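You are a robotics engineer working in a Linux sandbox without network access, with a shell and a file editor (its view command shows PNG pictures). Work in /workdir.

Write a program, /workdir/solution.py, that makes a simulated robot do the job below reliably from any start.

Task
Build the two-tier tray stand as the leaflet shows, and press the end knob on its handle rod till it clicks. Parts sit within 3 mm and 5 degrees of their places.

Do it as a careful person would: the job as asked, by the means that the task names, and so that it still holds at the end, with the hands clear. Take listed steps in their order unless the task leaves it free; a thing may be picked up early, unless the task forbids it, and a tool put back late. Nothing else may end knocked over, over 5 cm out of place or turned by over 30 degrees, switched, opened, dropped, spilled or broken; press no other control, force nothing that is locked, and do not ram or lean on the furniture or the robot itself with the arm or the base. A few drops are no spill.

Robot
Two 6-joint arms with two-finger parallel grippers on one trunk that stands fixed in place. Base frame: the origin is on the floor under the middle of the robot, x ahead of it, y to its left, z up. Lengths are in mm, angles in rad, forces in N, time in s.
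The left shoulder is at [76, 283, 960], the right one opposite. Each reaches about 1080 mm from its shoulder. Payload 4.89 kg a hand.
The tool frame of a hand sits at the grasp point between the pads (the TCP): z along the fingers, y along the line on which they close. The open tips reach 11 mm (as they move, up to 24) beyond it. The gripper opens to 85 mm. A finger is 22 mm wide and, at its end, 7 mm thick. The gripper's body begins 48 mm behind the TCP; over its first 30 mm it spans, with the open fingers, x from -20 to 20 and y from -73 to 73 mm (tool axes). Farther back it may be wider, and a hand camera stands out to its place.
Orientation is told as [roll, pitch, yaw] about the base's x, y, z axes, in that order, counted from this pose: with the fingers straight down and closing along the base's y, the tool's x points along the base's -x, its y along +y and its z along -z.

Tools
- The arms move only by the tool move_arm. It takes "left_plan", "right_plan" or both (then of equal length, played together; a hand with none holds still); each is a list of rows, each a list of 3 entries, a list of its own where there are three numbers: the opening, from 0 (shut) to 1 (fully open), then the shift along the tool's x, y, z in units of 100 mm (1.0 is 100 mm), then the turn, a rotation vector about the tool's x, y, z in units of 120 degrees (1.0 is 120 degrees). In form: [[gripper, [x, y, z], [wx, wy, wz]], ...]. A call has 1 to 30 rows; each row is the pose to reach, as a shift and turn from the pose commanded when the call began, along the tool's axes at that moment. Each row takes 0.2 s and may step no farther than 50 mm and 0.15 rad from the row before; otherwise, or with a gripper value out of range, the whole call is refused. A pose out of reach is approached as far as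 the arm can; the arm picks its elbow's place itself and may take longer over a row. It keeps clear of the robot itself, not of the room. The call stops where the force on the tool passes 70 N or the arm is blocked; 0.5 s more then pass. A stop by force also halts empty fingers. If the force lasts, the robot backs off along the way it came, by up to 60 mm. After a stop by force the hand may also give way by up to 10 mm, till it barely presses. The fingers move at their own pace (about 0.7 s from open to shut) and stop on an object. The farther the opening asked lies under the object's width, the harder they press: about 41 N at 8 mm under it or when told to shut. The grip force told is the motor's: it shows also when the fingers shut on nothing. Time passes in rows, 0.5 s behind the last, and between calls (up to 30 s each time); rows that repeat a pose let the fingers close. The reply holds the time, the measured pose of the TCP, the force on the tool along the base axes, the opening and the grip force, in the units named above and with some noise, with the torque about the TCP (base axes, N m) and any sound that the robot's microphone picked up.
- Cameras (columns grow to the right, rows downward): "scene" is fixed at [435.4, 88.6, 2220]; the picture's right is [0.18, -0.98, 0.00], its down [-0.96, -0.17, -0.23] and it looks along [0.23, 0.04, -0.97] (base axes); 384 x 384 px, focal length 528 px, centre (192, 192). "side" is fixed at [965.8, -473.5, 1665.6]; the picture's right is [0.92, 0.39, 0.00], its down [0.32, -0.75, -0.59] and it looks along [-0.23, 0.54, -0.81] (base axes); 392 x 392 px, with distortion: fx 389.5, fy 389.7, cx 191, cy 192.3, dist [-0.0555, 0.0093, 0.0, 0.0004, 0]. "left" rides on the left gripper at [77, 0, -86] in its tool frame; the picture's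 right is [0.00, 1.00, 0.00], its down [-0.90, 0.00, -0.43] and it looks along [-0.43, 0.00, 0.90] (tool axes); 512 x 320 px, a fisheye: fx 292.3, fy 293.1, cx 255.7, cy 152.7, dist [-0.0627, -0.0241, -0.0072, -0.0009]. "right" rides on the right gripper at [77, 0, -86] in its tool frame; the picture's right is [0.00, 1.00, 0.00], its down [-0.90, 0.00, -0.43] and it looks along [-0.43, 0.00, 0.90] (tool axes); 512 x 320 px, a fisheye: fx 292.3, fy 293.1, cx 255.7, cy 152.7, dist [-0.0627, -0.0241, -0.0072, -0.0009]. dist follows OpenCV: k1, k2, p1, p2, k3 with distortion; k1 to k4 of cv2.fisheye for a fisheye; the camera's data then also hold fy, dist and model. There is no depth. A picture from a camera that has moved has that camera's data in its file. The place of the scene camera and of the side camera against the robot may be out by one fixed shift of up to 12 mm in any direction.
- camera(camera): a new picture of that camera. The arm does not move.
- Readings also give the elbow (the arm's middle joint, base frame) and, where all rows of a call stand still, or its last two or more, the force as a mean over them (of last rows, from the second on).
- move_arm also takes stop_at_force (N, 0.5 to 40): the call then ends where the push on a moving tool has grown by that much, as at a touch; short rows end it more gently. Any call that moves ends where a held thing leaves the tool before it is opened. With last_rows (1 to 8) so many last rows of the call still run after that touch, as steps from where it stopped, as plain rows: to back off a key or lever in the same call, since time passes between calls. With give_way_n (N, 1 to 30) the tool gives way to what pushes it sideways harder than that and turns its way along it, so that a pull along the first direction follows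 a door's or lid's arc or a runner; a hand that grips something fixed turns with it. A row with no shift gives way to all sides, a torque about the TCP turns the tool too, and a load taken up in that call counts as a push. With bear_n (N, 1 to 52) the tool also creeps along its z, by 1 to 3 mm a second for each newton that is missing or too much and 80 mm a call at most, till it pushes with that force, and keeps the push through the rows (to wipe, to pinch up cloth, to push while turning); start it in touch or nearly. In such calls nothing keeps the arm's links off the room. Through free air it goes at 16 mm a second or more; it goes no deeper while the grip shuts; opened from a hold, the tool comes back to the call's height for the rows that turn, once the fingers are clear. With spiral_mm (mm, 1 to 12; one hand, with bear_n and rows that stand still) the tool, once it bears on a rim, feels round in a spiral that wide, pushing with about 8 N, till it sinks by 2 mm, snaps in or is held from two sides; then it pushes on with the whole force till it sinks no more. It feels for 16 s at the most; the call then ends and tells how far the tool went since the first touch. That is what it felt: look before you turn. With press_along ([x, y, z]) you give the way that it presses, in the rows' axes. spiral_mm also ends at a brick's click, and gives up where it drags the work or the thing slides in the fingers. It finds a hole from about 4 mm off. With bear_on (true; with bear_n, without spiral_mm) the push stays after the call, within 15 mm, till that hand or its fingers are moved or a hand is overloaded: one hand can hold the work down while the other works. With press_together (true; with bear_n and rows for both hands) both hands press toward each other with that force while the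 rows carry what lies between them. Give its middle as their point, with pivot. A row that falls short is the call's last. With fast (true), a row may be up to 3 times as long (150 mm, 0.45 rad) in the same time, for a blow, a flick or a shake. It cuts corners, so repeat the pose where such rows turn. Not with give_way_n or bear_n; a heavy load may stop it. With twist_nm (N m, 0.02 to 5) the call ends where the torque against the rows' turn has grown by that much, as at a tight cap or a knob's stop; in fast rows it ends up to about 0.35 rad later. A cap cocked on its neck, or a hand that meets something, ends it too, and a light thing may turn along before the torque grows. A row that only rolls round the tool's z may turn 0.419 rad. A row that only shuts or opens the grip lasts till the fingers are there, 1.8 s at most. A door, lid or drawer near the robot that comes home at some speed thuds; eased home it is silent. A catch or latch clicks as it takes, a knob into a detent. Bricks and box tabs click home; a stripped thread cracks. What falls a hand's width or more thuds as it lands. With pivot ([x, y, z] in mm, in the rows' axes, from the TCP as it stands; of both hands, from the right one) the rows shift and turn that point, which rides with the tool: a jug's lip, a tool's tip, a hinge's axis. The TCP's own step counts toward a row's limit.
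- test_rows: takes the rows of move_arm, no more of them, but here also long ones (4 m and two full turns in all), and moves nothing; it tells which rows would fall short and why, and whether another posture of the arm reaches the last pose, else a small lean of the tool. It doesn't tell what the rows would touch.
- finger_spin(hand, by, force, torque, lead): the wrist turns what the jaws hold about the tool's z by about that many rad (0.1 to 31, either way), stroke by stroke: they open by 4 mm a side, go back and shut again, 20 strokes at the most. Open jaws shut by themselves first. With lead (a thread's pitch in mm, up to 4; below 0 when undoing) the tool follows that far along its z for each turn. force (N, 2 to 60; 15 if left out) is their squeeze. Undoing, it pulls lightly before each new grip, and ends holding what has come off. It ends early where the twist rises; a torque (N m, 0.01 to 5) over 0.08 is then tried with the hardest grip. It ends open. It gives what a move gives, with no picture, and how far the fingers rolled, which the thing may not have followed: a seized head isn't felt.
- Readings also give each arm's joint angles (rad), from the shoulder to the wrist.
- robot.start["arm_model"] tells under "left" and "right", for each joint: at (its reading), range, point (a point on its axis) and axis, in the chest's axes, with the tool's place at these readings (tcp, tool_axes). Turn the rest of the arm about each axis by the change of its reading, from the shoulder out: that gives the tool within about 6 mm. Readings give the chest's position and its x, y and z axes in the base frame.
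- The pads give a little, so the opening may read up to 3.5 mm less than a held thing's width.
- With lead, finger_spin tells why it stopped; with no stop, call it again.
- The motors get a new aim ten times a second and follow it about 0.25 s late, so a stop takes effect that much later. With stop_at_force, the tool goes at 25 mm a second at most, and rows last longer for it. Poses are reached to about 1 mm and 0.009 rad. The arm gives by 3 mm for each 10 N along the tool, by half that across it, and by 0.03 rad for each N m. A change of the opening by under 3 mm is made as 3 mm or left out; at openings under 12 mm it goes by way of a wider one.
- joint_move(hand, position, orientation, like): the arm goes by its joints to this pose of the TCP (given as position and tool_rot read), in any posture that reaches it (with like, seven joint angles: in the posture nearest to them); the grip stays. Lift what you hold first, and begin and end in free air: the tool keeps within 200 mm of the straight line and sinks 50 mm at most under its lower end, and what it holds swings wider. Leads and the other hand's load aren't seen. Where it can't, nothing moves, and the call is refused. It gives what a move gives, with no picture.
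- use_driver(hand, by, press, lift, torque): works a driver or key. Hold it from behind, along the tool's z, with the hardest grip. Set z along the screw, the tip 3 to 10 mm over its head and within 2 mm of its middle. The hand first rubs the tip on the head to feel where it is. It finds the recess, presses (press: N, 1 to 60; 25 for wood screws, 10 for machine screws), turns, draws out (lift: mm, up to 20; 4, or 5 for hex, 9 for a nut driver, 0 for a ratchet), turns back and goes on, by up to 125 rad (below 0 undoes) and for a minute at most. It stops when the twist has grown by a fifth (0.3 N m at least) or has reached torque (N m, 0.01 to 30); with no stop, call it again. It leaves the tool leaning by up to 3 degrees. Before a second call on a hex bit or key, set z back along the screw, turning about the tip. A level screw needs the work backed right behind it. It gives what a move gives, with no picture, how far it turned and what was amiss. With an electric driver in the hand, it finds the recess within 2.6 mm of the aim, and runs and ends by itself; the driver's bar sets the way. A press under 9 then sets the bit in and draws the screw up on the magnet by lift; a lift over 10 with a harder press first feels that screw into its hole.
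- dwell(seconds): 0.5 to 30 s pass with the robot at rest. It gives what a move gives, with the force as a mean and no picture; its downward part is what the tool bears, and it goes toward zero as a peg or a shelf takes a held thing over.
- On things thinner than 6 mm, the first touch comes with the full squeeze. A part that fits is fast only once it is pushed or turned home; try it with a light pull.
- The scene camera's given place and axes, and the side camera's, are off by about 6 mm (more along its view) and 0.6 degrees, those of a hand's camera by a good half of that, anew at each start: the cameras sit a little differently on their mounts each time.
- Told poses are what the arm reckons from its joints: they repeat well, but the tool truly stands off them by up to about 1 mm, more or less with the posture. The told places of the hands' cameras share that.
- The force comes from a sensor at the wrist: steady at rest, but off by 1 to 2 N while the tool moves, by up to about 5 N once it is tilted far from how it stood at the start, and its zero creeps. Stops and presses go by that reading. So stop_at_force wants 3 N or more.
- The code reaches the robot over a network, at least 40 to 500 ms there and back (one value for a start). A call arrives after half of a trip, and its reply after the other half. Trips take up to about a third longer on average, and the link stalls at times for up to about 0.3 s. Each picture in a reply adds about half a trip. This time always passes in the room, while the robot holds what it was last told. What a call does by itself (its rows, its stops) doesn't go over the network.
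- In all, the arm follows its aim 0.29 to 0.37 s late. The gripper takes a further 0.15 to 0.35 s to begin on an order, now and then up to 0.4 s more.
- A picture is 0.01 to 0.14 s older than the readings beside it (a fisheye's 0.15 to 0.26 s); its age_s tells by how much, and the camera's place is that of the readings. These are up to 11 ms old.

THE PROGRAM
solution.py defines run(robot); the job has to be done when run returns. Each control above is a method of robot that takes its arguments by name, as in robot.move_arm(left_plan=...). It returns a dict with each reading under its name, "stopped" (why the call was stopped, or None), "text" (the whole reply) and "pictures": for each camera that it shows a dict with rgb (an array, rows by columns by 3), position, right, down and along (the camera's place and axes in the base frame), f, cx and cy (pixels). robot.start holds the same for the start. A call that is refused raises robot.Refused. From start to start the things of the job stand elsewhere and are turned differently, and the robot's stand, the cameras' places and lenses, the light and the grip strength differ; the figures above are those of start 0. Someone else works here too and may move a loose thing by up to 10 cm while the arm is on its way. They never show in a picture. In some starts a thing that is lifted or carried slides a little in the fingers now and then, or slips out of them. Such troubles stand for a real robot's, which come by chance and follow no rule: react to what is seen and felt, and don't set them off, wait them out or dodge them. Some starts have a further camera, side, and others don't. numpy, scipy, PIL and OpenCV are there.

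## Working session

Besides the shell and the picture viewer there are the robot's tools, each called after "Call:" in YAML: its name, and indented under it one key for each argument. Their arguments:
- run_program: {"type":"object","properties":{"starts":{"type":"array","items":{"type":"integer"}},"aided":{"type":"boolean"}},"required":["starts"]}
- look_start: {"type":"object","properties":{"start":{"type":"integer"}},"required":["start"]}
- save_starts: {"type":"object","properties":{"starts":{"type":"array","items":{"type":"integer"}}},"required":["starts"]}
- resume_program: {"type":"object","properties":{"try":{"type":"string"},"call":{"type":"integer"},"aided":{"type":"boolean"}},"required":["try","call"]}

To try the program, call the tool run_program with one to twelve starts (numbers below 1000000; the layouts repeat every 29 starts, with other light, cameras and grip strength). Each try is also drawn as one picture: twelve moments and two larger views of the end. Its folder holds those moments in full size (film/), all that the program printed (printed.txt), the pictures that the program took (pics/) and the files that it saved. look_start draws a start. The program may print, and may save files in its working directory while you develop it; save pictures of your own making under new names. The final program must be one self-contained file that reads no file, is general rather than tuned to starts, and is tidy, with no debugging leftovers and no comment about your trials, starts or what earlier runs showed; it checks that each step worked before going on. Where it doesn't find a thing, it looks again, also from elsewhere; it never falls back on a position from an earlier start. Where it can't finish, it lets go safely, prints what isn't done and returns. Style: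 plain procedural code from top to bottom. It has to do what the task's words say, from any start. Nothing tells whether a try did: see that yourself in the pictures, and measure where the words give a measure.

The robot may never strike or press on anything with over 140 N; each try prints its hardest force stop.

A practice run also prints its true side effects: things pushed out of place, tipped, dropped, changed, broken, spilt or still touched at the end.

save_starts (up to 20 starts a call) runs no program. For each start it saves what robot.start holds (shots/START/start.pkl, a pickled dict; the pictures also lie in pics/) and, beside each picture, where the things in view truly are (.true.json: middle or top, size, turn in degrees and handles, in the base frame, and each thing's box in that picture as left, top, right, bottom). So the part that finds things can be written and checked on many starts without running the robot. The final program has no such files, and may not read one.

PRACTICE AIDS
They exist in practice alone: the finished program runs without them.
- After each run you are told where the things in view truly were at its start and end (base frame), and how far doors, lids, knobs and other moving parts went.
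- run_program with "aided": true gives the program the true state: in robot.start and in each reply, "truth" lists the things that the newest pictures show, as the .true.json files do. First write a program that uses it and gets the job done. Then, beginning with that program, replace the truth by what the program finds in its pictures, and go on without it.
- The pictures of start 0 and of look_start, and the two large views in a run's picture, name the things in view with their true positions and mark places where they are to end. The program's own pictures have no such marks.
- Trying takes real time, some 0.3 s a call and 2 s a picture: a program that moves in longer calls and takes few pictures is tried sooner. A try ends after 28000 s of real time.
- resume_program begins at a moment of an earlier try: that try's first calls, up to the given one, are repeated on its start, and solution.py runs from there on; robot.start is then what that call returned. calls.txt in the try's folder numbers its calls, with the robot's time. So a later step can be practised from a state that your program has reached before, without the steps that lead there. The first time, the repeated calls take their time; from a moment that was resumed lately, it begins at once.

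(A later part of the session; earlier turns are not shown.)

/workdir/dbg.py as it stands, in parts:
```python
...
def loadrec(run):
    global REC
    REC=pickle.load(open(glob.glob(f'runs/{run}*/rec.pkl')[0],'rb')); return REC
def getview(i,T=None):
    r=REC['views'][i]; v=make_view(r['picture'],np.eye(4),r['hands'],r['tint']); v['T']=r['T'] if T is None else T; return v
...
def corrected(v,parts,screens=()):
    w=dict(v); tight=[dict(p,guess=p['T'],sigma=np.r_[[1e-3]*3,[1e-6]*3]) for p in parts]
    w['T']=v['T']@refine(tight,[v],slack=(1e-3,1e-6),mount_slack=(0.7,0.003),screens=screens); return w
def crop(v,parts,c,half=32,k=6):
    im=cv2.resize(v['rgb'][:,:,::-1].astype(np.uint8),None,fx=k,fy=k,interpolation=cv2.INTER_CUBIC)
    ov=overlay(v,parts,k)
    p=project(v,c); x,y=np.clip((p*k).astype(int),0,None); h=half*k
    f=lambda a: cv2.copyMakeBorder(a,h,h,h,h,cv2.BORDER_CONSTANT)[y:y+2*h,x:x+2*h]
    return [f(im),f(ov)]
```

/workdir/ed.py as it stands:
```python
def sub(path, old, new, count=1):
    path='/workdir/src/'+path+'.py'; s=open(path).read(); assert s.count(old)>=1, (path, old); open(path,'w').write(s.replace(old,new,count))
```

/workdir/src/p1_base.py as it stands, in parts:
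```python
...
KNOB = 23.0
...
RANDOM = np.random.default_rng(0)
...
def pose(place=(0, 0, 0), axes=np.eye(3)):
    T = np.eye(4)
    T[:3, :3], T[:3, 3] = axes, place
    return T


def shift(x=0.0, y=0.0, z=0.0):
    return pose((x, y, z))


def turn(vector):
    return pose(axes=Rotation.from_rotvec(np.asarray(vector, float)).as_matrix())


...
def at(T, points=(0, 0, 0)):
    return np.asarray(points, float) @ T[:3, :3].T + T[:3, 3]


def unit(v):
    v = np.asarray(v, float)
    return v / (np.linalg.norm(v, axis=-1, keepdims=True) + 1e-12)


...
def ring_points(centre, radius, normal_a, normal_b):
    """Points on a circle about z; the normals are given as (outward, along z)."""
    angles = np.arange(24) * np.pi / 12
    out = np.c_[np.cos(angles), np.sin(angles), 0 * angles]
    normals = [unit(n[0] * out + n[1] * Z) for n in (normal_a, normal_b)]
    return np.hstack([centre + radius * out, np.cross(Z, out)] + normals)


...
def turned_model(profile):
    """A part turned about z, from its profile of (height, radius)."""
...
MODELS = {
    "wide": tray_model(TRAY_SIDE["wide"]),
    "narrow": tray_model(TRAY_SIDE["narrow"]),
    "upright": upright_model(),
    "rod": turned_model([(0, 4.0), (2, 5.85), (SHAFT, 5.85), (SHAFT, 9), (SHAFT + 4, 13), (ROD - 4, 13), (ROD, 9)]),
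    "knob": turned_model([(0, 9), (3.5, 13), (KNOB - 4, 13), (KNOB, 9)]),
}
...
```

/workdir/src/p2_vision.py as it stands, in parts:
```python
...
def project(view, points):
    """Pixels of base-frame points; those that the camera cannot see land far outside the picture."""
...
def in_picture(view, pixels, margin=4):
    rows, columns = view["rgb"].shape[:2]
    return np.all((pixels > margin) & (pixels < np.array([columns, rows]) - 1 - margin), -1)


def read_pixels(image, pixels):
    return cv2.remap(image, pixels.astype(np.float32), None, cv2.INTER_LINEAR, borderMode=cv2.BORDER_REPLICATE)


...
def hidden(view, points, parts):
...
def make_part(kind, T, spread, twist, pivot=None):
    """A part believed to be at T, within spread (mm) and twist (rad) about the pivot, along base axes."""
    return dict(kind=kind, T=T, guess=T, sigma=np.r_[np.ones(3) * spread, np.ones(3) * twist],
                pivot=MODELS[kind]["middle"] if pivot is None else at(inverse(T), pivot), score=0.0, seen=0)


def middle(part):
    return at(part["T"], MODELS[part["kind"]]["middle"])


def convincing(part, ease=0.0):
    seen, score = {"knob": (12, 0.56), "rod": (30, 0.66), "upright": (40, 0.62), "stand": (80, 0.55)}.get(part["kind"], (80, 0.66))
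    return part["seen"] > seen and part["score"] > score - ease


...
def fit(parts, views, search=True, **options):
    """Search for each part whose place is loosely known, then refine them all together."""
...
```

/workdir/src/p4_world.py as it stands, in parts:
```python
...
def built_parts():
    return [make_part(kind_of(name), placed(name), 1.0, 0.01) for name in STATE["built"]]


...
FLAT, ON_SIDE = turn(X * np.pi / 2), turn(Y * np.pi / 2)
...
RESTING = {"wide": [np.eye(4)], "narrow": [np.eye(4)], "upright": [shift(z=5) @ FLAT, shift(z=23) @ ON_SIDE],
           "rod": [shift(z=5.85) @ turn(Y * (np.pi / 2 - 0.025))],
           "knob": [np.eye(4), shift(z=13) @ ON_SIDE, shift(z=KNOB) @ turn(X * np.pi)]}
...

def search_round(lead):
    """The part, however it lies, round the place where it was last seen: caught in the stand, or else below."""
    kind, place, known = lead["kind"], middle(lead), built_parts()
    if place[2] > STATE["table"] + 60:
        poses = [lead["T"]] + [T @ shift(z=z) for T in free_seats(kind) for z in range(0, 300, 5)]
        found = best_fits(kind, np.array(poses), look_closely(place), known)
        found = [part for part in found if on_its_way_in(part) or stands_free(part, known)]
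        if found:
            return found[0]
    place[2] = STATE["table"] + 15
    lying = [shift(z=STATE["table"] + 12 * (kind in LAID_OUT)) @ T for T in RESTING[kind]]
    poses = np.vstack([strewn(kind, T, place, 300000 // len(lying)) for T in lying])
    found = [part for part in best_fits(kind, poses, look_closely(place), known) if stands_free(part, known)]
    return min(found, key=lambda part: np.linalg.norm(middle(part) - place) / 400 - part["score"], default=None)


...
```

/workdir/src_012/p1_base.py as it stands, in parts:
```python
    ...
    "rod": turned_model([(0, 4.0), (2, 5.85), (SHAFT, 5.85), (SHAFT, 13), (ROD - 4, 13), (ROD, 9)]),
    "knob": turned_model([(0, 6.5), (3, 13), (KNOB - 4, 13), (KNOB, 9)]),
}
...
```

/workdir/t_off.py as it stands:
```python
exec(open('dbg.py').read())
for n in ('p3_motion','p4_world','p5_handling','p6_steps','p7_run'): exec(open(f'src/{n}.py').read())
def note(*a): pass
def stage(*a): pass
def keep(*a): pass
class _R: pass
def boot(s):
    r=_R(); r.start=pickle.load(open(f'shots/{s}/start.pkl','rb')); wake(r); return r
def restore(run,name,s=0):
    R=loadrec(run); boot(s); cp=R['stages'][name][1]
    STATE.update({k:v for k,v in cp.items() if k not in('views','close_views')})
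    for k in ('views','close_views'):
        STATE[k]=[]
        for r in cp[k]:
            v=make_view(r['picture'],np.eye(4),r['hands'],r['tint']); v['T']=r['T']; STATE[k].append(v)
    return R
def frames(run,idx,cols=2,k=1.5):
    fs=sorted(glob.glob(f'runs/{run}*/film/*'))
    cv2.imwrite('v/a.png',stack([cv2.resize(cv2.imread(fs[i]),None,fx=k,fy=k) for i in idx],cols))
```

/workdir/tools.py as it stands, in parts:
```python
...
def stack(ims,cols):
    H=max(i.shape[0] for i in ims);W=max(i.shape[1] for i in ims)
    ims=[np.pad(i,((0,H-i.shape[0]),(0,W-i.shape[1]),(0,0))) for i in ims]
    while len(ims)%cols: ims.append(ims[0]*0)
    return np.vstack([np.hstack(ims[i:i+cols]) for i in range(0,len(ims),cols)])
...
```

View /workdir/v/a.png

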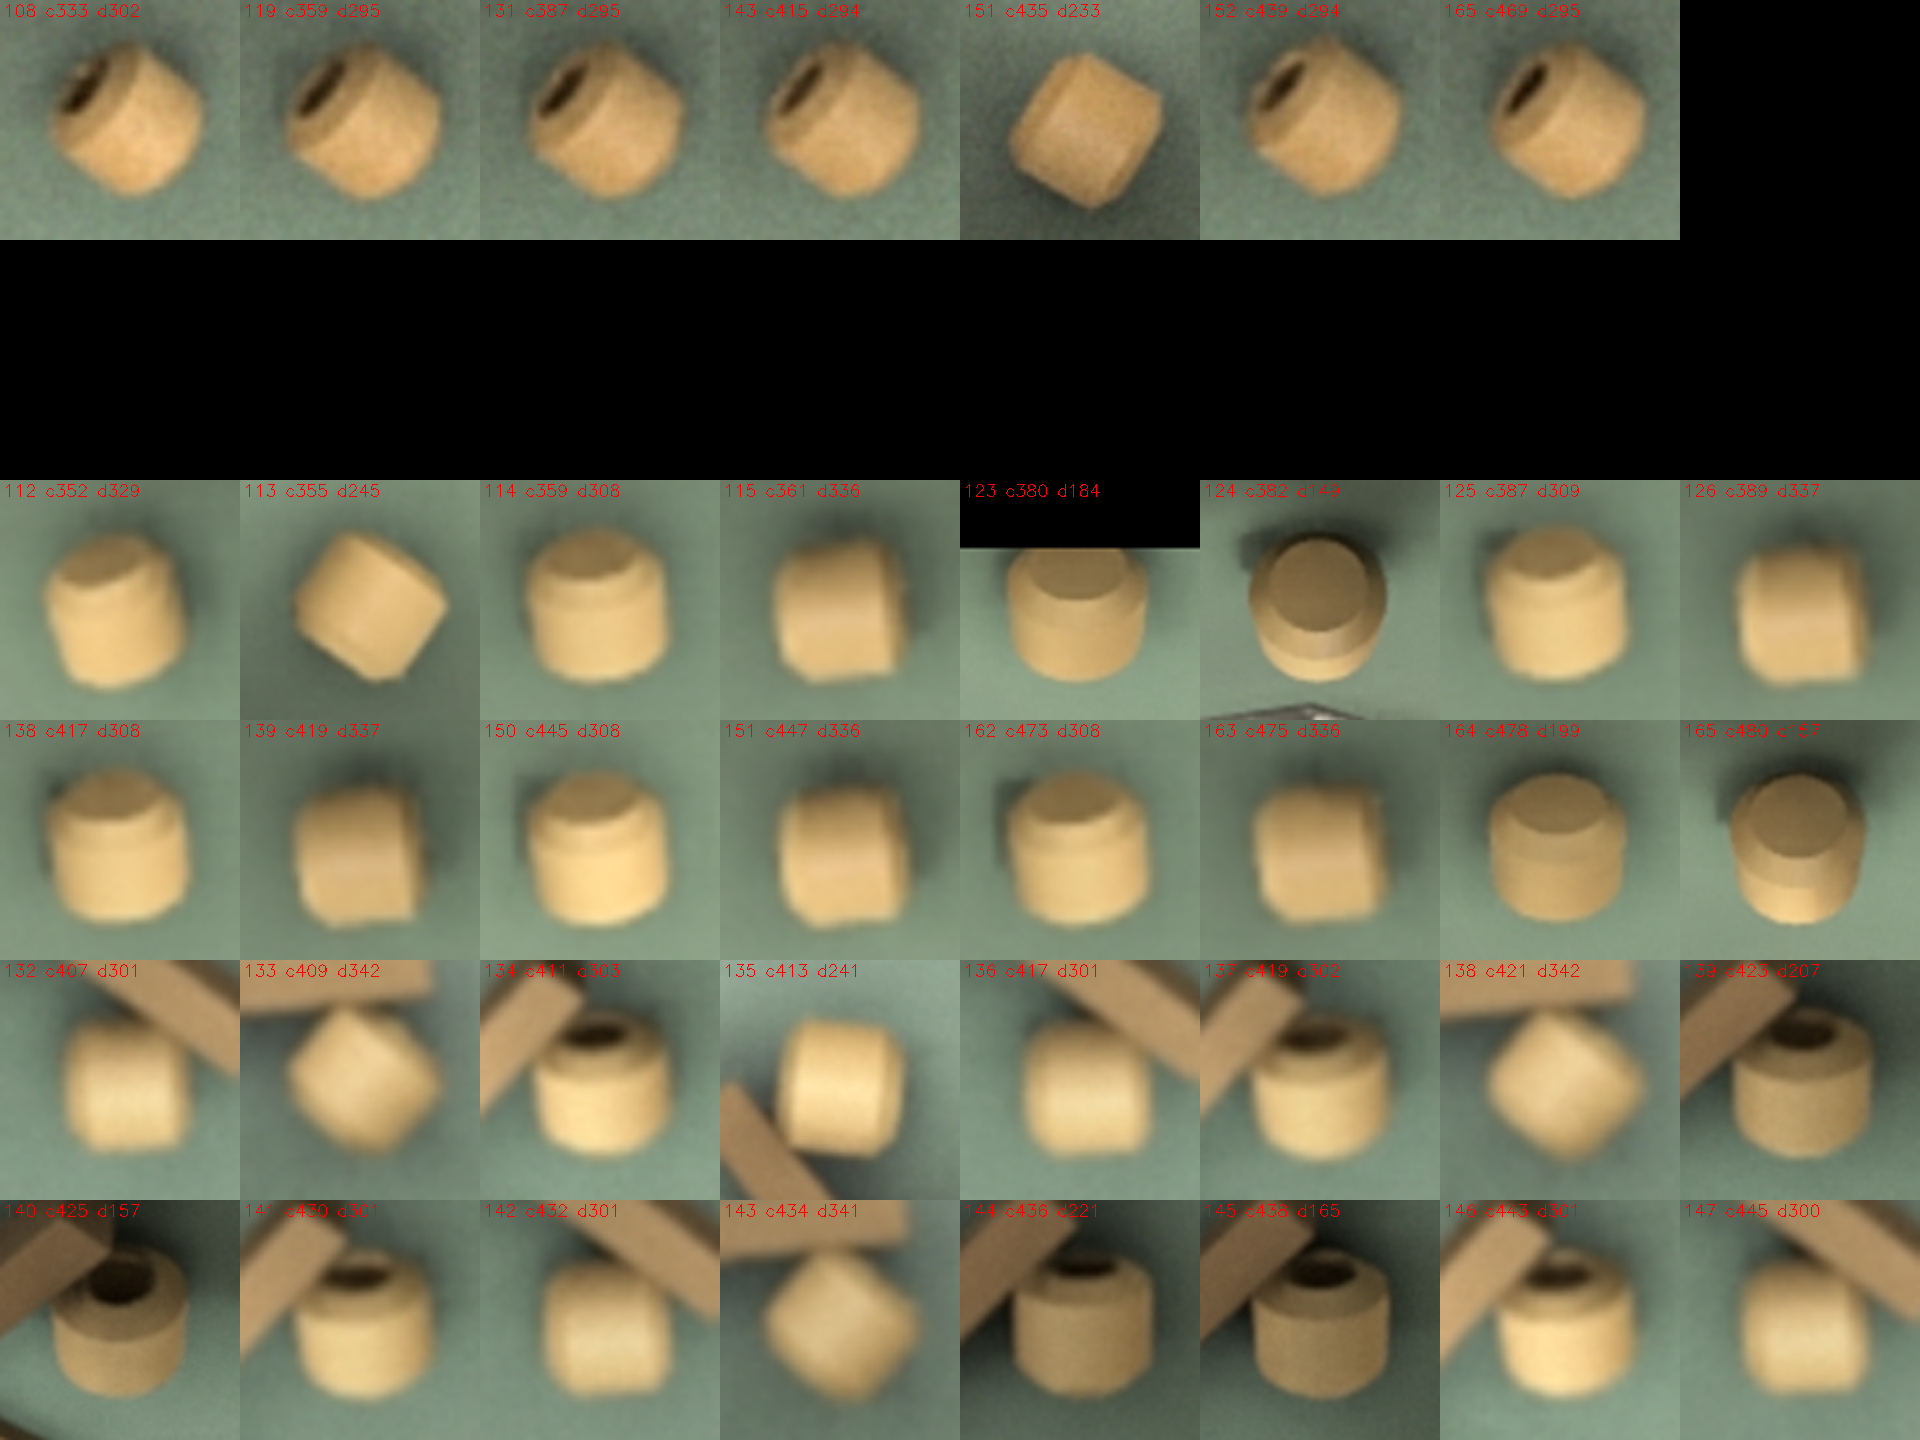

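```bash
cd /workdir && rm -f v/a.png; cat > t1.py <<'E'
exec(open('/workdir/t_off.py').read())
def km(r0,a,bore=6.3):
    m=turned_model([(0,r0),(a,13),(KNOB-4,13),(KNOB,9)])
    if bore: m['edges'].append(ring_points(np.zeros(3),bore,(-1,0),(0,-1)))
    return m
cases=[]
for run,ids,c,h in (('015_start5',[135,136,137,138,139,140],(689,-140,753),74+90),('015_start18',[151,152],(916,-136,753),-159+90),('015_start24',[113,114,115,123,124],(987,-151,753),-22+90)):
    loadrec(run); cases.append(([getview(i) for i in ids],np.array(c,float),np.radians(h)))
def mk(c,h): return make_part('knob',pose(c)@turn(Z*h)@ON_SIDE@shift(z=-KNOB/2),1.5,0.03)
for args in [(6.5,3,0),(9,3.5,6.3),(10,3,6.3),(10,2,6.3),(9,3,6.3),(8,3,6.3),(9,2,6.3),(10,3,6.0),(10,3,6.6),(7,3,6.3)]:
    MODELS['knob']=km(*args); out=[]
    for vs,c,h in cases:
        for f in (0,np.pi):
            p=mk(c,h+f); fit([p],vs); out.append('%.2f'%p['score'])
    print(args,out)
MODELS['knob']=km(10,3); ims=[]
for (vs,c,h) in cases:
    ps=[mk(c,h+f) for f in (0,np.pi)]
    for p in ps: fit([p],vs)
    p=max(ps,key=lambda p:p['score']); print(middle(p),p['T'][:3,2])
    for v in vs[-2:]: ims+=crop(corrected(v,[p]),[p],middle(p),30,7)
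cv2.imwrite('v/a.png',stack(ims,4))
E
python3 t1.py
```

```text
(6.5, 3, 0) ['0.76', '0.79', '0.85', '0.81', '0.68', '0.81']
(9, 3.5, 6.3) ['0.78', '0.78', '0.84', '0.77', '0.63', '0.76']
(10, 3, 6.3) ['0.77', '0.78', '0.83', '0.77', '0.60', '0.77']
(10, 2, 6.3) ['0.76', '0.75', '0.79', '0.74', '0.55', '0.76']
(9, 3, 6.3) ['0.78', '0.78', '0.84', '0.77', '0.63', '0.77']
(8, 3, 6.3) ['0.78', '0.78', '0.84', '0.78', '0.63', '0.78']
(9, 2, 6.3) ['0.76', '0.76', '0.80', '0.76', '0.60', '0.76']
(10, 3, 6.0) ['0.77', '0.77', '0.84', '0.77', '0.55', '0.77']
(10, 3, 6.6) ['0.78', '0.77', '0.83', '0.77', '0.58', '0.76']
(7, 3, 6.3) ['0.78', '0.80', '0.84', '0.78', '0.60', '0.79']
[ 688.279 -140.375  752.664] [-0.958  0.28  -0.058]
[ 915.649 -136.929  752.503] [ 0.357 -0.934 -0.026]
[ 987.951 -151.439  753.478] [-0.376 -0.927 -0.005]
```

View /workdir/v/a.png

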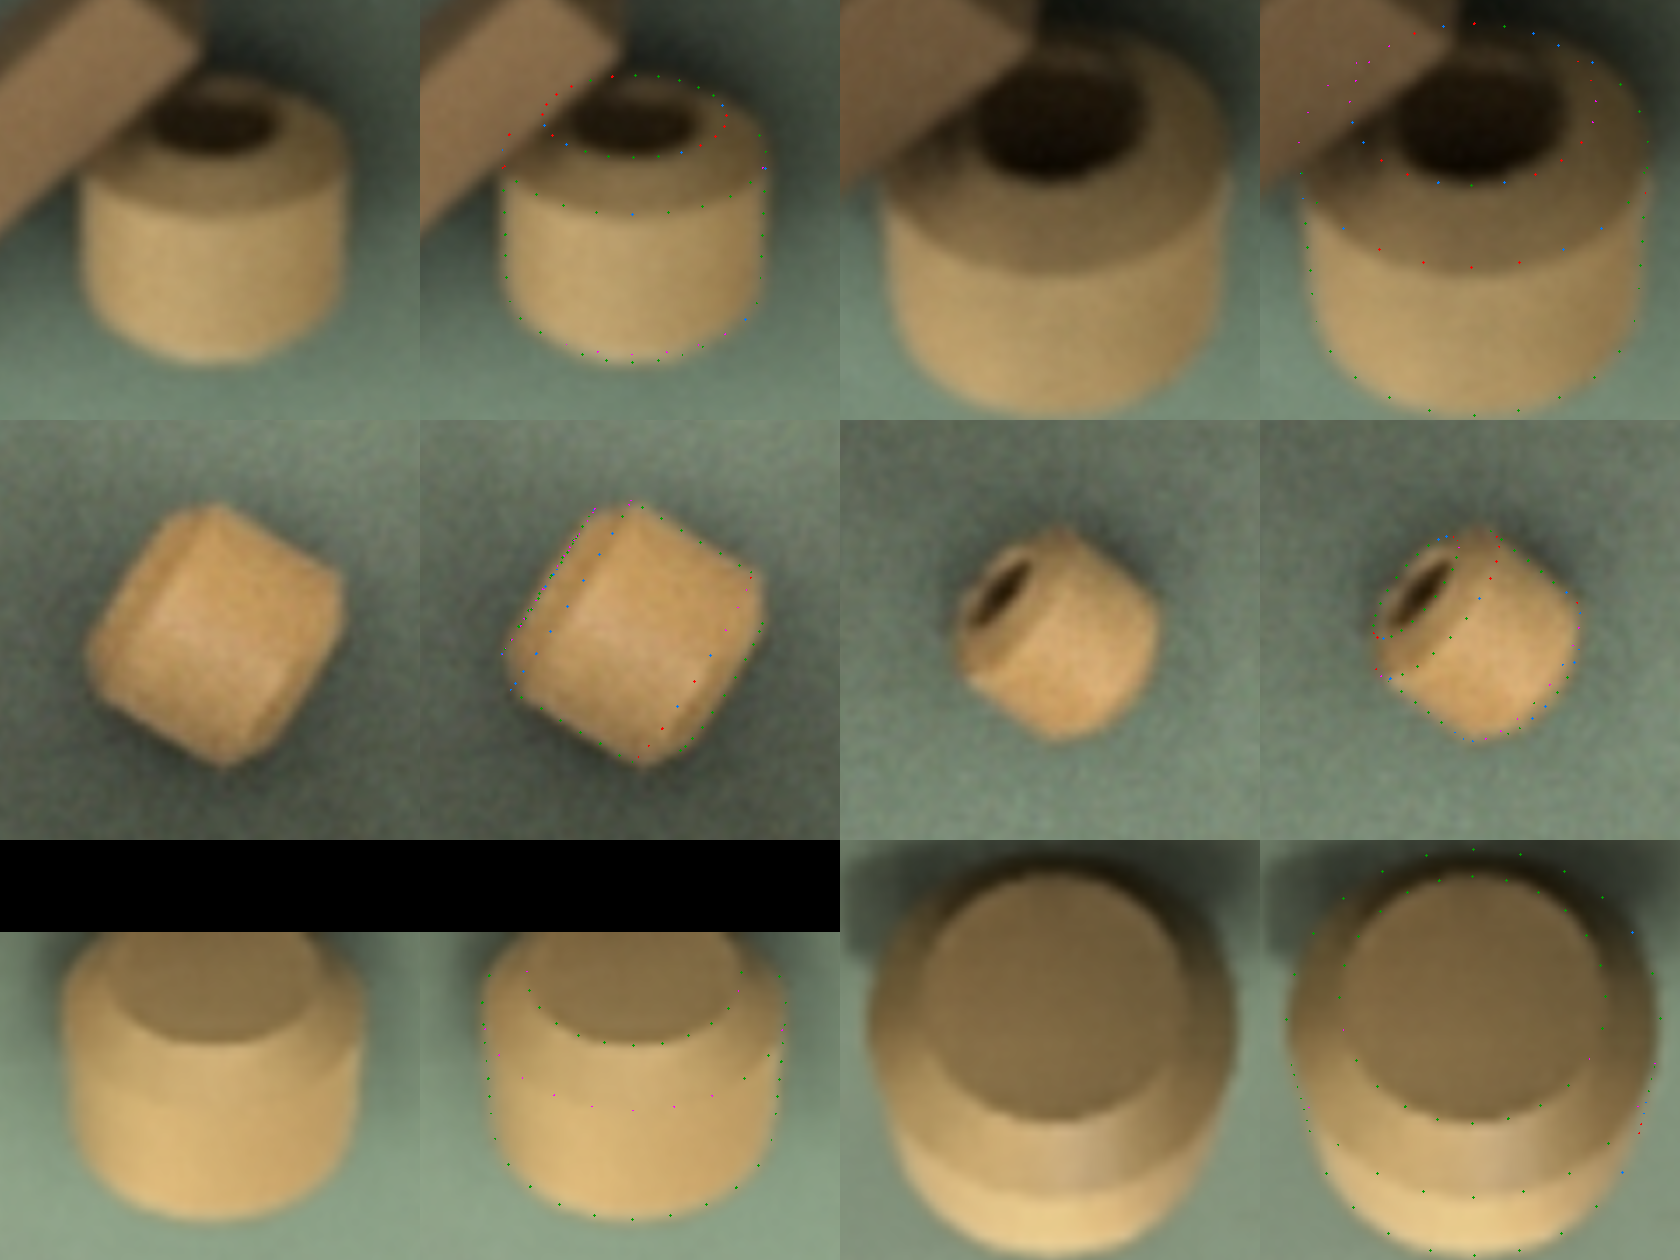

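```bash
cd /workdir && for s in 18 5; do echo "== $s"; grep -A200 "TEST DROP knob" runs/015_start$s/log.txt | grep -E "TROUBLE|MOVED|BLOCKED|located|grasp|put down|gripped|again|move_arm" | cut -c1-170 | head -22; done; echo == 3; grep -A200 "TEST DROP" runs/015_start3/log.txt | grep -v "tried\|parts" | cut -c1-260 | head -50
```

```text
== 18
306/f121 TROUBLE knob the part slipped out of the right hand 
333/f132 located knob [915.7, -136.7, 751.61] [-0.35, 0.94, 0.01] [-0.13, -0.03, -0.99] 0.78
333/f132   grasp 50.00 None
348/f132   grasp 50.00 None
348/f132 TROUBLE knob the hands cannot get at the knob 
361/f140 located knob [915.58, -136.8, 752.16] [-0.36, 0.93, -0.0] [-0.13, -0.05, -0.99] 0.81
361/f140   grasp 50.00 None
376/f140   grasp 50.00 None
376/f140 TROUBLE knob the hands cannot get at the knob 
389/f149 located knob [915.64, -135.41, 751.88] [0.43, -0.9, -0.11] [-0.17, 0.04, -0.98] 0.74
389/f149   grasp 50.00 None
404/f149   grasp 50.00 None
404/f149 TROUBLE knob the hands cannot get at the knob 
417/f156 located knob [915.96, -136.34, 751.97] [0.32, 0.25, -0.91] [-0.87, -0.31, -0.39] 0.73
417/f156   grasp 50.00 None
432/f156   grasp 0.47 (right [907.03, -145.54, 765.31] [0.53, 0.58, -0.61] [0.31, 0.54, 0.78])
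435/f157   again knob [916.23, -135.14, 751.56] 0.32 37.88
435/f157 MOVED?
443/f165 located knob [915.49, -136.85, 751.72] [-0.36, 0.93, 0.01] [0.04, 0.02, -1.0] 0.83
443/f165   grasp 50.00 None
458/f165   grasp 50.00 None
458/f165 TROUBLE knob the hands cannot get at the knob 
== 5
357/f138 TROUBLE knob the part slipped out of the right hand 
411/f171 located knob [688.0, -140.59, 752.69] [-0.04, -0.08, 1.0] [0.75, 0.65, 0.08] 0.59
411/f171   grasp 0.03 (right [686.03, -150.19, 768.57] [0.13, 0.68, -0.72] [0.11, 0.72, 0.69])
413/f172   again knob [687.99, -140.58, 752.13] 0.51 31.20
413/f172 MOVED?
421/f178 located knob [688.46, -140.25, 752.67] [-0.96, 0.27, -0.06] [0.06, 0.0, -1.0] 0.73
421/f178   grasp 4.55 (right [677.94, -137.3, 764.61] [0.4, -0.11, -0.91] [-0.88, 0.25, -0.41])
423/f179   again knob [687.73, -140.2, 753.66] 0.72 42.61
425/f180   again knob [687.05, -140.08, 753.89] 0.64 44.70
425/f181   again knob [687.22, -140.04, 754.06] 0.74 87.53
427/f181   ! move_arm stopped in row 6 (right hand): the force on the tool changed by as much as was asked; the commanded pose now lies on the row's line, as far along as
427/f181 BLOCKED [0.34, 0.48, 14.57]
434/f189 located knob [688.81, -140.35, 752.94] [-0.96, 0.28, -0.09] [0.1, 0.04, -0.99] 0.76
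434/f189   grasp 5.29 (right [685.3, -139.33, 766.11] [0.08, -0.02, -1.0] [-0.96, 0.28, -0.09])
436/f190   again knob [687.74, -140.1, 754.3] 0.79 40.62
438/f191   again knob [687.47, -139.82, 755.13] 0.76 44.53
438/f192   again knob [687.31, -139.85, 755.43] 0.80 85.21
440/f192   ! move_arm stopped in row 6 (right hand): the force on the tool changed by as much as was asked; the commanded pose now lies on the row's line, as far along as
440/f192 BLOCKED [0.13, 0.34, 9.7]
494/f238 located knob [663.71, 87.59, 748.46] [0.05, 0.99, 0.1] [0.02, 0.09, -1.0] 0.57
494/f238   grasp 50.00 None
508/f238   grasp 50.00 None
== 3
44/f33 TEST DROP upright right [815.03, 90.15, 867.45] [0.64, 0.64, 0.43]
47/f33 TROUBLE left upright the part slipped out of the right hand 
47/f33 === stage trouble left upright 0 t 115.60
58/f34   measured [817.15, 78.71, 738.26] -4.28 ((0.91 872.89))
58/f36   measured [817.31, 78.71, 738.27] -4.31 ((0.91 820.54) (0.05 278.24))
58/f37   measured [817.1, 78.98, 738.25] -4.32 ((0.90 810.71) (0.10 261.26))
58/f37 === stage fetch left upright t 137.60
70/f47 located upright [793.99, 82.56, 748.85] [0.09, 1.0, -0.01] [-1.0, 0.09, -0.0] 0.91
70/f47   grasp 6.34 (left [801.12, 161.86, 767.17] [0.0, -0.01, -1.0] [0.09, 1.0, -0.01])
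72/f48   again upright [793.58, 81.87, 748.33] 0.94 186.24
74/f49   again upright [793.99, 82.34, 748.99] 0.93 131.81
74/f50   again upright [793.8, 81.95, 749.02] 0.96 318.89
78/f50 gripped upright 30.00 [-2.3, 0.3, 3.3] [0.73, 0.03, -1.65]
79/f50   ! move_arm stopped in row 5 (left hand): the held thing left the tool; the commanded pose is now the measured one (stopped in row 5 (left hand): the held thing left the tool; the commanded pose is now the measured one)
79/f50 TROUBLE left upright the part slipped out of the left hand 
79/f50 === stage trouble left upright 1 t 185.60
90/f51   measured [819.75, 77.5, 738.29] -6.40 ((0.92 887.96))
90/f53   measured [820.37, 77.17, 738.4] -6.53 ((0.92 830.98) (0.09 276.99))
90/f54   measured [820.34, 77.42, 738.41] -6.53 ((0.91 817.64) (0.11 263.50))
90/f54 === stage fetch left upright t 207.70
96/f55 located upright [794.21, 83.22, 749.22] [0.09, 1.0, -0.01] [1.0, -0.09, 0.01] 0.86
96/f55   grasp 6.33 (left [801.07, 162.52, 767.61] [0.01, -0.01, -1.0] [0.09, 1.0, -0.01])
99/f56   again upright [793.78, 82.62, 748.91] 0.97 183.63
101/f57   again upright [794.09, 82.63, 749.2] 0.93 131.74
101/f58   again upright [793.94, 82.47, 749.33] 0.97 314.77
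105/f58 gripped upright 30.00 [-0.1, 0.6, 2.7] [-0.43, -0.36, -1.45]
107/f60   hold unclear 0.57 87.50
107/f68 TROUBLE left upright the upright is not in the left hand as it should be 
107/f68 === stage trouble left upright 2 t 241.20
112/f68   ! move_arm None (right hand out of reach, approached as far as the arm can: row 14 (row 14: the arm would meet the other arm; short by 7.0 mm and 0.105 rad))
112/f68 TROUBLE left upright the right hand stopped on its way: fell short 
112/f68 === stage trouble left upright 3 t 253.40
121/f68   ! move_arm None (right hand out of reach, approached as far as the arm can: row 14 (row 14: the arm would meet the other arm; short by 8.0 mm and 0.122 rad))
121/f68 TROUBLE left upright the right hand stopped on its way: fell short 
121/f68 === stage trouble left upright 4 t 271.70
130/f68   ! move_arm None (right hand out of reach, approached as far as the arm can: row 14 (row 14: the arm would meet the other arm; short by 8.0 mm and 0.122 rad))
130/f68 TROUBLE left upright the right hand stopped on its way: fell short 
130/f68 === stage trouble left upright 5 t 290.10
141/f68 put down upright [642.0, -52.0, 762.4] [0.0, 1.0, 0.0]
141/f68   carry at 827.65 0
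143/f69   in hand left upright change [-0.31, -0.09, -0.67] [0.0001, 0.002, -0.0036] 0.70 87.50
145/f69   push left 26 went [0.1, 0.5, -25.9] [0.1, -0.1, -0.8] None
149/f69 === stage end t 327.10
149/f69 done 327.10 real 377.78 cpu 55.13
```

```bash
cd /workdir && awk -F/ '$1>=70 && $1<=135' runs/015_start5/log.txt | grep -v "tried\|parts" | cut -c1-260 | head -40; echo; awk -F/ '$1>=64 && $1<=112' runs/015_start24/log.txt | grep -v "tried\|parts" | cut -c1-200 | head -30; grep -h -B3 MOVED runs/01[2-5]*/log.txt | grep -A1 "again" | grep again | awk '{print $3}' | sort | uniq -c
```

```text
72/f39 === stage insert left upright t 175.70
72/f39   carry at 920.16 0
73/f39 TEST DROP upright left [831.51, 254.74, 911.41] [-0.01, 0.28, 0.96]
78/f40   in hand left upright change [-0.37, -0.48, 0.34] [-0.0056, -0.0026, 0.0026] 0.71 85.20
79/f40 TROUBLE left upright the left hand stopped on its way: fell short 
79/f40 === stage trouble left upright 0 t 187.00
92/f42   hold unclear 0.37 332.90
92/f50   in hand left upright change [39.72, 0.17, 40.67] [0.0081, 0.0362, 0.0021] 0.84 271.50
92/f51   measured [841.01, 118.4, 740.18] -0.14 ((0.59 790.29))
92/f52 === stage fetch left upright t 215.80
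92/f52 === stage insert left upright t 215.80
92/f52   carry at 973.50 0
93/f52 TROUBLE left upright the left hand stopped on its way: fell short 
93/f52 === stage trouble left upright 1 t 222.20
101/f53   in hand left upright change [0.53, 0.18, -0.13] [0.0013, -0.0077, -0.0001] 0.84 381.64
101/f54   measured [841.01, 118.31, 740.56] -0.05 ((0.57 829.70))
108/f55 put down upright [714.0, 428.0, 762.51] [0.5, -0.87, 0.0]
108/f55   carry at 983.40 0
111/f56   in hand left upright change [-0.49, 0.38, -0.11] [0.001, -0.002, -0.0033] 0.94 80.40
113/f56   push left 26 went [0.5, 0.0, -25.0] [-3.1, 0.5, 1.3] None
117/f56 === stage fetch left upright t 278.90
123/f62 located upright [713.99, 428.67, 762.77] [0.5, -0.87, -0.0] [0.01, 0.01, -1.0] 0.91
123/f62   grasp 2.50 (left [718.71, 420.39, 770.74] [-0.35, 0.62, -0.7] [-0.36, 0.61, 0.71])
125/f63   again upright [714.34, 427.92, 764.14] 0.94 124.76
127/f64   again upright [714.5, 427.55, 762.75] 0.95 119.19
127/f65   again upright [714.43, 427.7, 763.29] 0.97 244.95
131/f65 gripped upright 10.00 [-2.6, -0.8, -1.0] [1.23, -0.4, -0.8]
133/f66   in hand left upright change [-0.37, -0.24, 0.96] [0.0007, -0.0034, -0.0027] 0.94 85.20
133/f66 === stage insert left upright t 315.30
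133/f66   carry at 931.16 0

66/f41   measured [825.33, 81.96, 739.51] -9.46 ((0.97 369.31) (0.88 247.45))
66/f42   in hand left upright change [0.04, -0.01, 0.26] [0.0019, 0.0021, 0.0001] 0.88 247.45
66/f42   line up [-0.06, 0.55, 0.51] [0.0023, -0.0002, 0.0032]
67/f42   settled [-0.16, 0.45, -0.19] [0.0023, -0.0002, 0.0032]
68/f42 TEST DROP upright left [838.08, 211.61, 887.76] [0.0, 0.0, 1.0]
72/f42   ! move_arm stopped in row 5 (left hand): the force on the tool changed by as much as was asked; the commanded pose now lies on the row's line, as far along as the tool got (stopped in row 5 (
72/f42   push left 17 went [0.2, 0.1, -7.4] [1.3, -0.5, 1.0] stopped in row 5 (left hand): the force on the tool changed by as much as was asked; the commanded pose now lies on the row's line, as far 
76/f43   measured [825.43, 81.84, 739.37] -9.53 ((0.95 366.67) (0.54 247.59))
76/f44   measured [825.49, 81.85, 739.44] -9.58 ((0.95 362.33) (0.68 219.22))
76/f45   in hand left upright change [9.2, 0.23, 9.15] [-0.007, -0.0004, -0.0046] 0.67 219.24
76/f45   line up [-0.07, -0.53, 10.84] [-0.0014, 0.0008, -0.0086]
78/f45   settled [-0.1, 0.06, 0.14] [-0.0035, 0.001, 0.0023]
81/f46   measured [825.36, 81.3, 739.49] -9.49 ((0.97 361.36) (0.60 242.30))
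81/f47   measured [825.19, 81.21, 739.53] -9.38 ((0.97 357.26) (0.72 240.67))
81/f48   in hand left upright change [8.57, 0.05, 7.68] [0.0004, -0.0018, 0.0018] 0.72 240.67
81/f48   line up [-0.25, -0.78, 11.82] [-0.0034, 0.0028, 0.0039]
82/f48   settled [-0.14, -0.53, -0.28] [-0.0027, 0.0027, -0.0034]
85/f49   measured [825.09, 80.98, 740.1] -9.42 ((0.98 351.38) (0.72 246.38))
85/f50   in hand left upright change [3.75, -0.05, 3.62] [-0.0003, -0.0005, -0.0003] 0.74 245.59
85/f50   line up [-0.16, -0.81, 5.67] [-0.0021, 0.0026, -0.0042]
86/f50   settled [0.04, -0.31, 0.17] [-0.0021, 0.0026, -0.0042]
89/f51   measured [824.97, 81.03, 739.9] -9.40 ((0.98 349.42) (0.91 247.36))
89/f52   in hand left upright change [2.22, -0.14, 2.04] [0.0038, -0.0001, 0.0026] 0.90 247.42
89/f52   line up [0.04, 0.03, 2.83] [-0.0017, 0.0029, 0.0005]
90/f52   settled [-0.16, 0.13, 0.03] [-0.0017, 0.0029, 0.0005]
91/f52   ! move_arm stopped in row 11 (left hand): the force on the tool changed by as much as was asked; the commanded pose now lies on the row's line, as far along as the tool got (stopped in row 11
91/f52   push left 17 went [0.2, 0.4, -11.4] [1.4, -0.1, -1.3] stopped in row 11 (left hand): the force on the tool changed by as much as was asked; the commanded pose now lies on the row's line, as f
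95/f53   measured [825.1, 80.61, 739.66] -9.41 ((0.97 348.34) (0.88 246.64))
95/f54   in hand left upright change [0.16, 0.13, 0.37] [-0.0018, 0.0007, -0.0014] 0.88 246.64
95/f54   line up [-0.38, -0.69, 0.65] [-0.0022, 0.0028, -0.0018]
     12 knob
     33 narrow
      7 wide
```

```bash
cd /workdir && cp -r src src_015 && cat > t1.py <<'E'
from ed import sub
sub('p1_base','[(0, 9), (3.5, 13), (KNOB - 4, 13)','[(0, 6.5), (3, 13), (KNOB - 4, 13)')
sub('p4_world','''def search_round(lead):''','''def bore_shows(knob, views):
    """Above nothing where the views show the knob's bored end dark in its middle, and its other end not."""
    total = 0.0
    for view in views:
        for height, sign in ((0, 1), (KNOB, -1)):
            points = at(knob["T"], np.vstack([height * Z, ring_points(height * Z, 8.5, X, X)[:, :3]]))
            facing, pixels = sign * unit(points[0] - at(view["T"])) @ knob["T"][:3, 2], project(view, points)
            if facing > 0.25 and in_picture(view, pixels[0]) and not hidden(view, points[:1], built_parts())[0]:
                red = read_pixels(view["rgb"][..., 0], pixels[None])[0]
                total += sign * facing * (0.72 - red[0] / np.median(red[1:]))
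    return total


def knob_in(views, place):
    """The knob near a place, on an end or on its side, with its bore where the views show it; or None."""
    knobs = []
    for T in [np.eye(4)] + [turn(Z * angle) @ ON_SIDE for angle in np.arange(6) * np.pi / 6]:
        knob = make_part("knob", pose(place) @ T @ shift(z=-KNOB / 2), 4, (0.03, 0.03, 0.2))
        fit([knob], views, screens=built_parts())
        T = knob["T"] @ RESTING["knob"][2] if bore_shows(knob, views) < 0 else knob["T"]
        knobs.append(make_part("knob", T, 2, (0.03, 0.03, 0.1)))
        fit(knobs[-1:], views, search=False, screens=built_parts())
        note("  tried knob", middle(knobs[-1]), T[:3, 2], knobs[-1]["score"], knobs[-1]["seen"], bore_shows(knobs[-1], views))  # DBG
    knob = max(knobs, key=lambda knob: knob["score"])
    return knob if convincing(knob, -0.04) else None


def search_round(lead):''')
exec(open('/workdir/t_off.py').read())
boot(0)
def note(*a): print(*[np.round(x,2) if not isinstance(x,str) else x for x in a])
for run,ids,c in (('015_start5',[136,137,138],(689,-140,753)),('015_start5',[135,139,140],(689,-140,753)),('015_start18',[151,152],(916,-136,753)),('015_start24',[113,114,115],(987,-151,753))):
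    loadrec(run); t=time.time()
    k=knob_in([getview(i) for i in ids],np.array(c)+RANDOM.normal(size=3)*(4,4,1.5)); print(run,time.time()-t)
E
python3 t1.py
```

```text
  tried knob [ 687.87 -139.98  754.58] [0.01 0.   1.  ] 0.54 105.83 0.97
  tried knob [ 688.28 -140.41  753.12] [ 0.96 -0.27 -0.  ] 0.75 100.68 0.15
  tried knob [ 688.34 -141.29  754.35] [-0.83 -0.56 -0.  ] 0.54 96.94 0.12
  tried knob [ 687.77 -141.76  754.24] [-0.51 -0.86  0.  ] 0.47 95.16 0.02
  tried knob [ 687.81 -141.18  754.42] [-0.19 -0.98 -0.  ] 0.53 95.57 0.08
  tried knob [ 688.38 -141.    752.5 ] [-0.58  0.81 -0.  ] 0.52 96.01 0.01
  tried knob [ 688.4  -140.46  753.  ] [ 0.95 -0.31  0.02] 0.74 98.26 0.15
015_start5 1.3772525787353516
  tried knob [ 688.14 -140.45  753.72] [-0.02 -0.01  1.  ] 0.61 119.59 0.88
  tried knob [ 688.11 -140.43  753.51] [ 0.96 -0.28  0.  ] 0.79 126.61 0.49
  tried knob [ 687.   -141.46  755.3 ] [0.98 0.19 0.01] 0.49 126.39 0.19
  tried knob [ 687.04 -141.16  756.56] [ 0.35  0.94 -0.02] 0.52 109.36 0.0
  tried knob [ 689.25 -140.08  754.77] [0.15 0.99 0.02] 0.37 112.98 0.0
  tried knob [ 690.17 -141.66  753.22] [-0.13  0.99  0.  ] 0.48 117.13 0.0
  tried knob [ 688.4  -140.5   753.32] [ 0.96 -0.28  0.06] 0.8 126.42 0.47
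015_start5 1.3200347423553467
  tried knob [ 914.56 -136.7   753.87] [-0.   -0.01  1.  ] 0.45 74.72 0.64
  tried knob [ 914.97 -136.42  754.16] [-0.98 -0.21  0.01] 0.56 71.69 0.18
  tried knob [ 915.09 -136.41  753.84] [-0.91 -0.42  0.02] 0.57 71.87 0.18
  tried knob [ 914.43 -137.62  753.9 ] [-0.77 -0.64 -0.  ] 0.47 72.39 0.2
  tried knob [ 915.23 -136.79  753.32] [-0.35  0.94  0.02] 0.8 73.73 0.11
  tried knob [ 915.23 -136.79  753.33] [-0.36  0.93  0.02] 0.8 73.73 0.11
  tried knob [ 915.52 -137.15  753.79] [-0.65  0.76  0.01] 0.51 72.27 0.0
015_start18 0.8674490451812744
  tried knob [ 988.74 -151.    753.05] [-0.02 -0.    1.  ] 0.51 109.63 0.88
  tried knob [ 988.14 -150.57  753.49] [-1.    0.08  0.  ] 0.46 101.43 0.29
  tried knob [ 988.18 -151.72  753.07] [-0.44 -0.9   0.02] 0.74 100.5 0.17
  tried knob [ 988.17 -151.73  753.07] [-0.43 -0.9   0.03] 0.74 100.52 0.17
  tried knob [ 988.14 -151.7   753.11] [-0.39 -0.92  0.02] 0.73 100.51 0.17
  tried knob [ 988.4  -151.28  753.37] [-0.75  0.66 -0.  ] 0.42 101.8 0.58
  tried knob [ 987.96 -150.48  753.84] [-0.9   0.43 -0.01] 0.47 99.02 0.46
015_start24 1.2391159534454346
```

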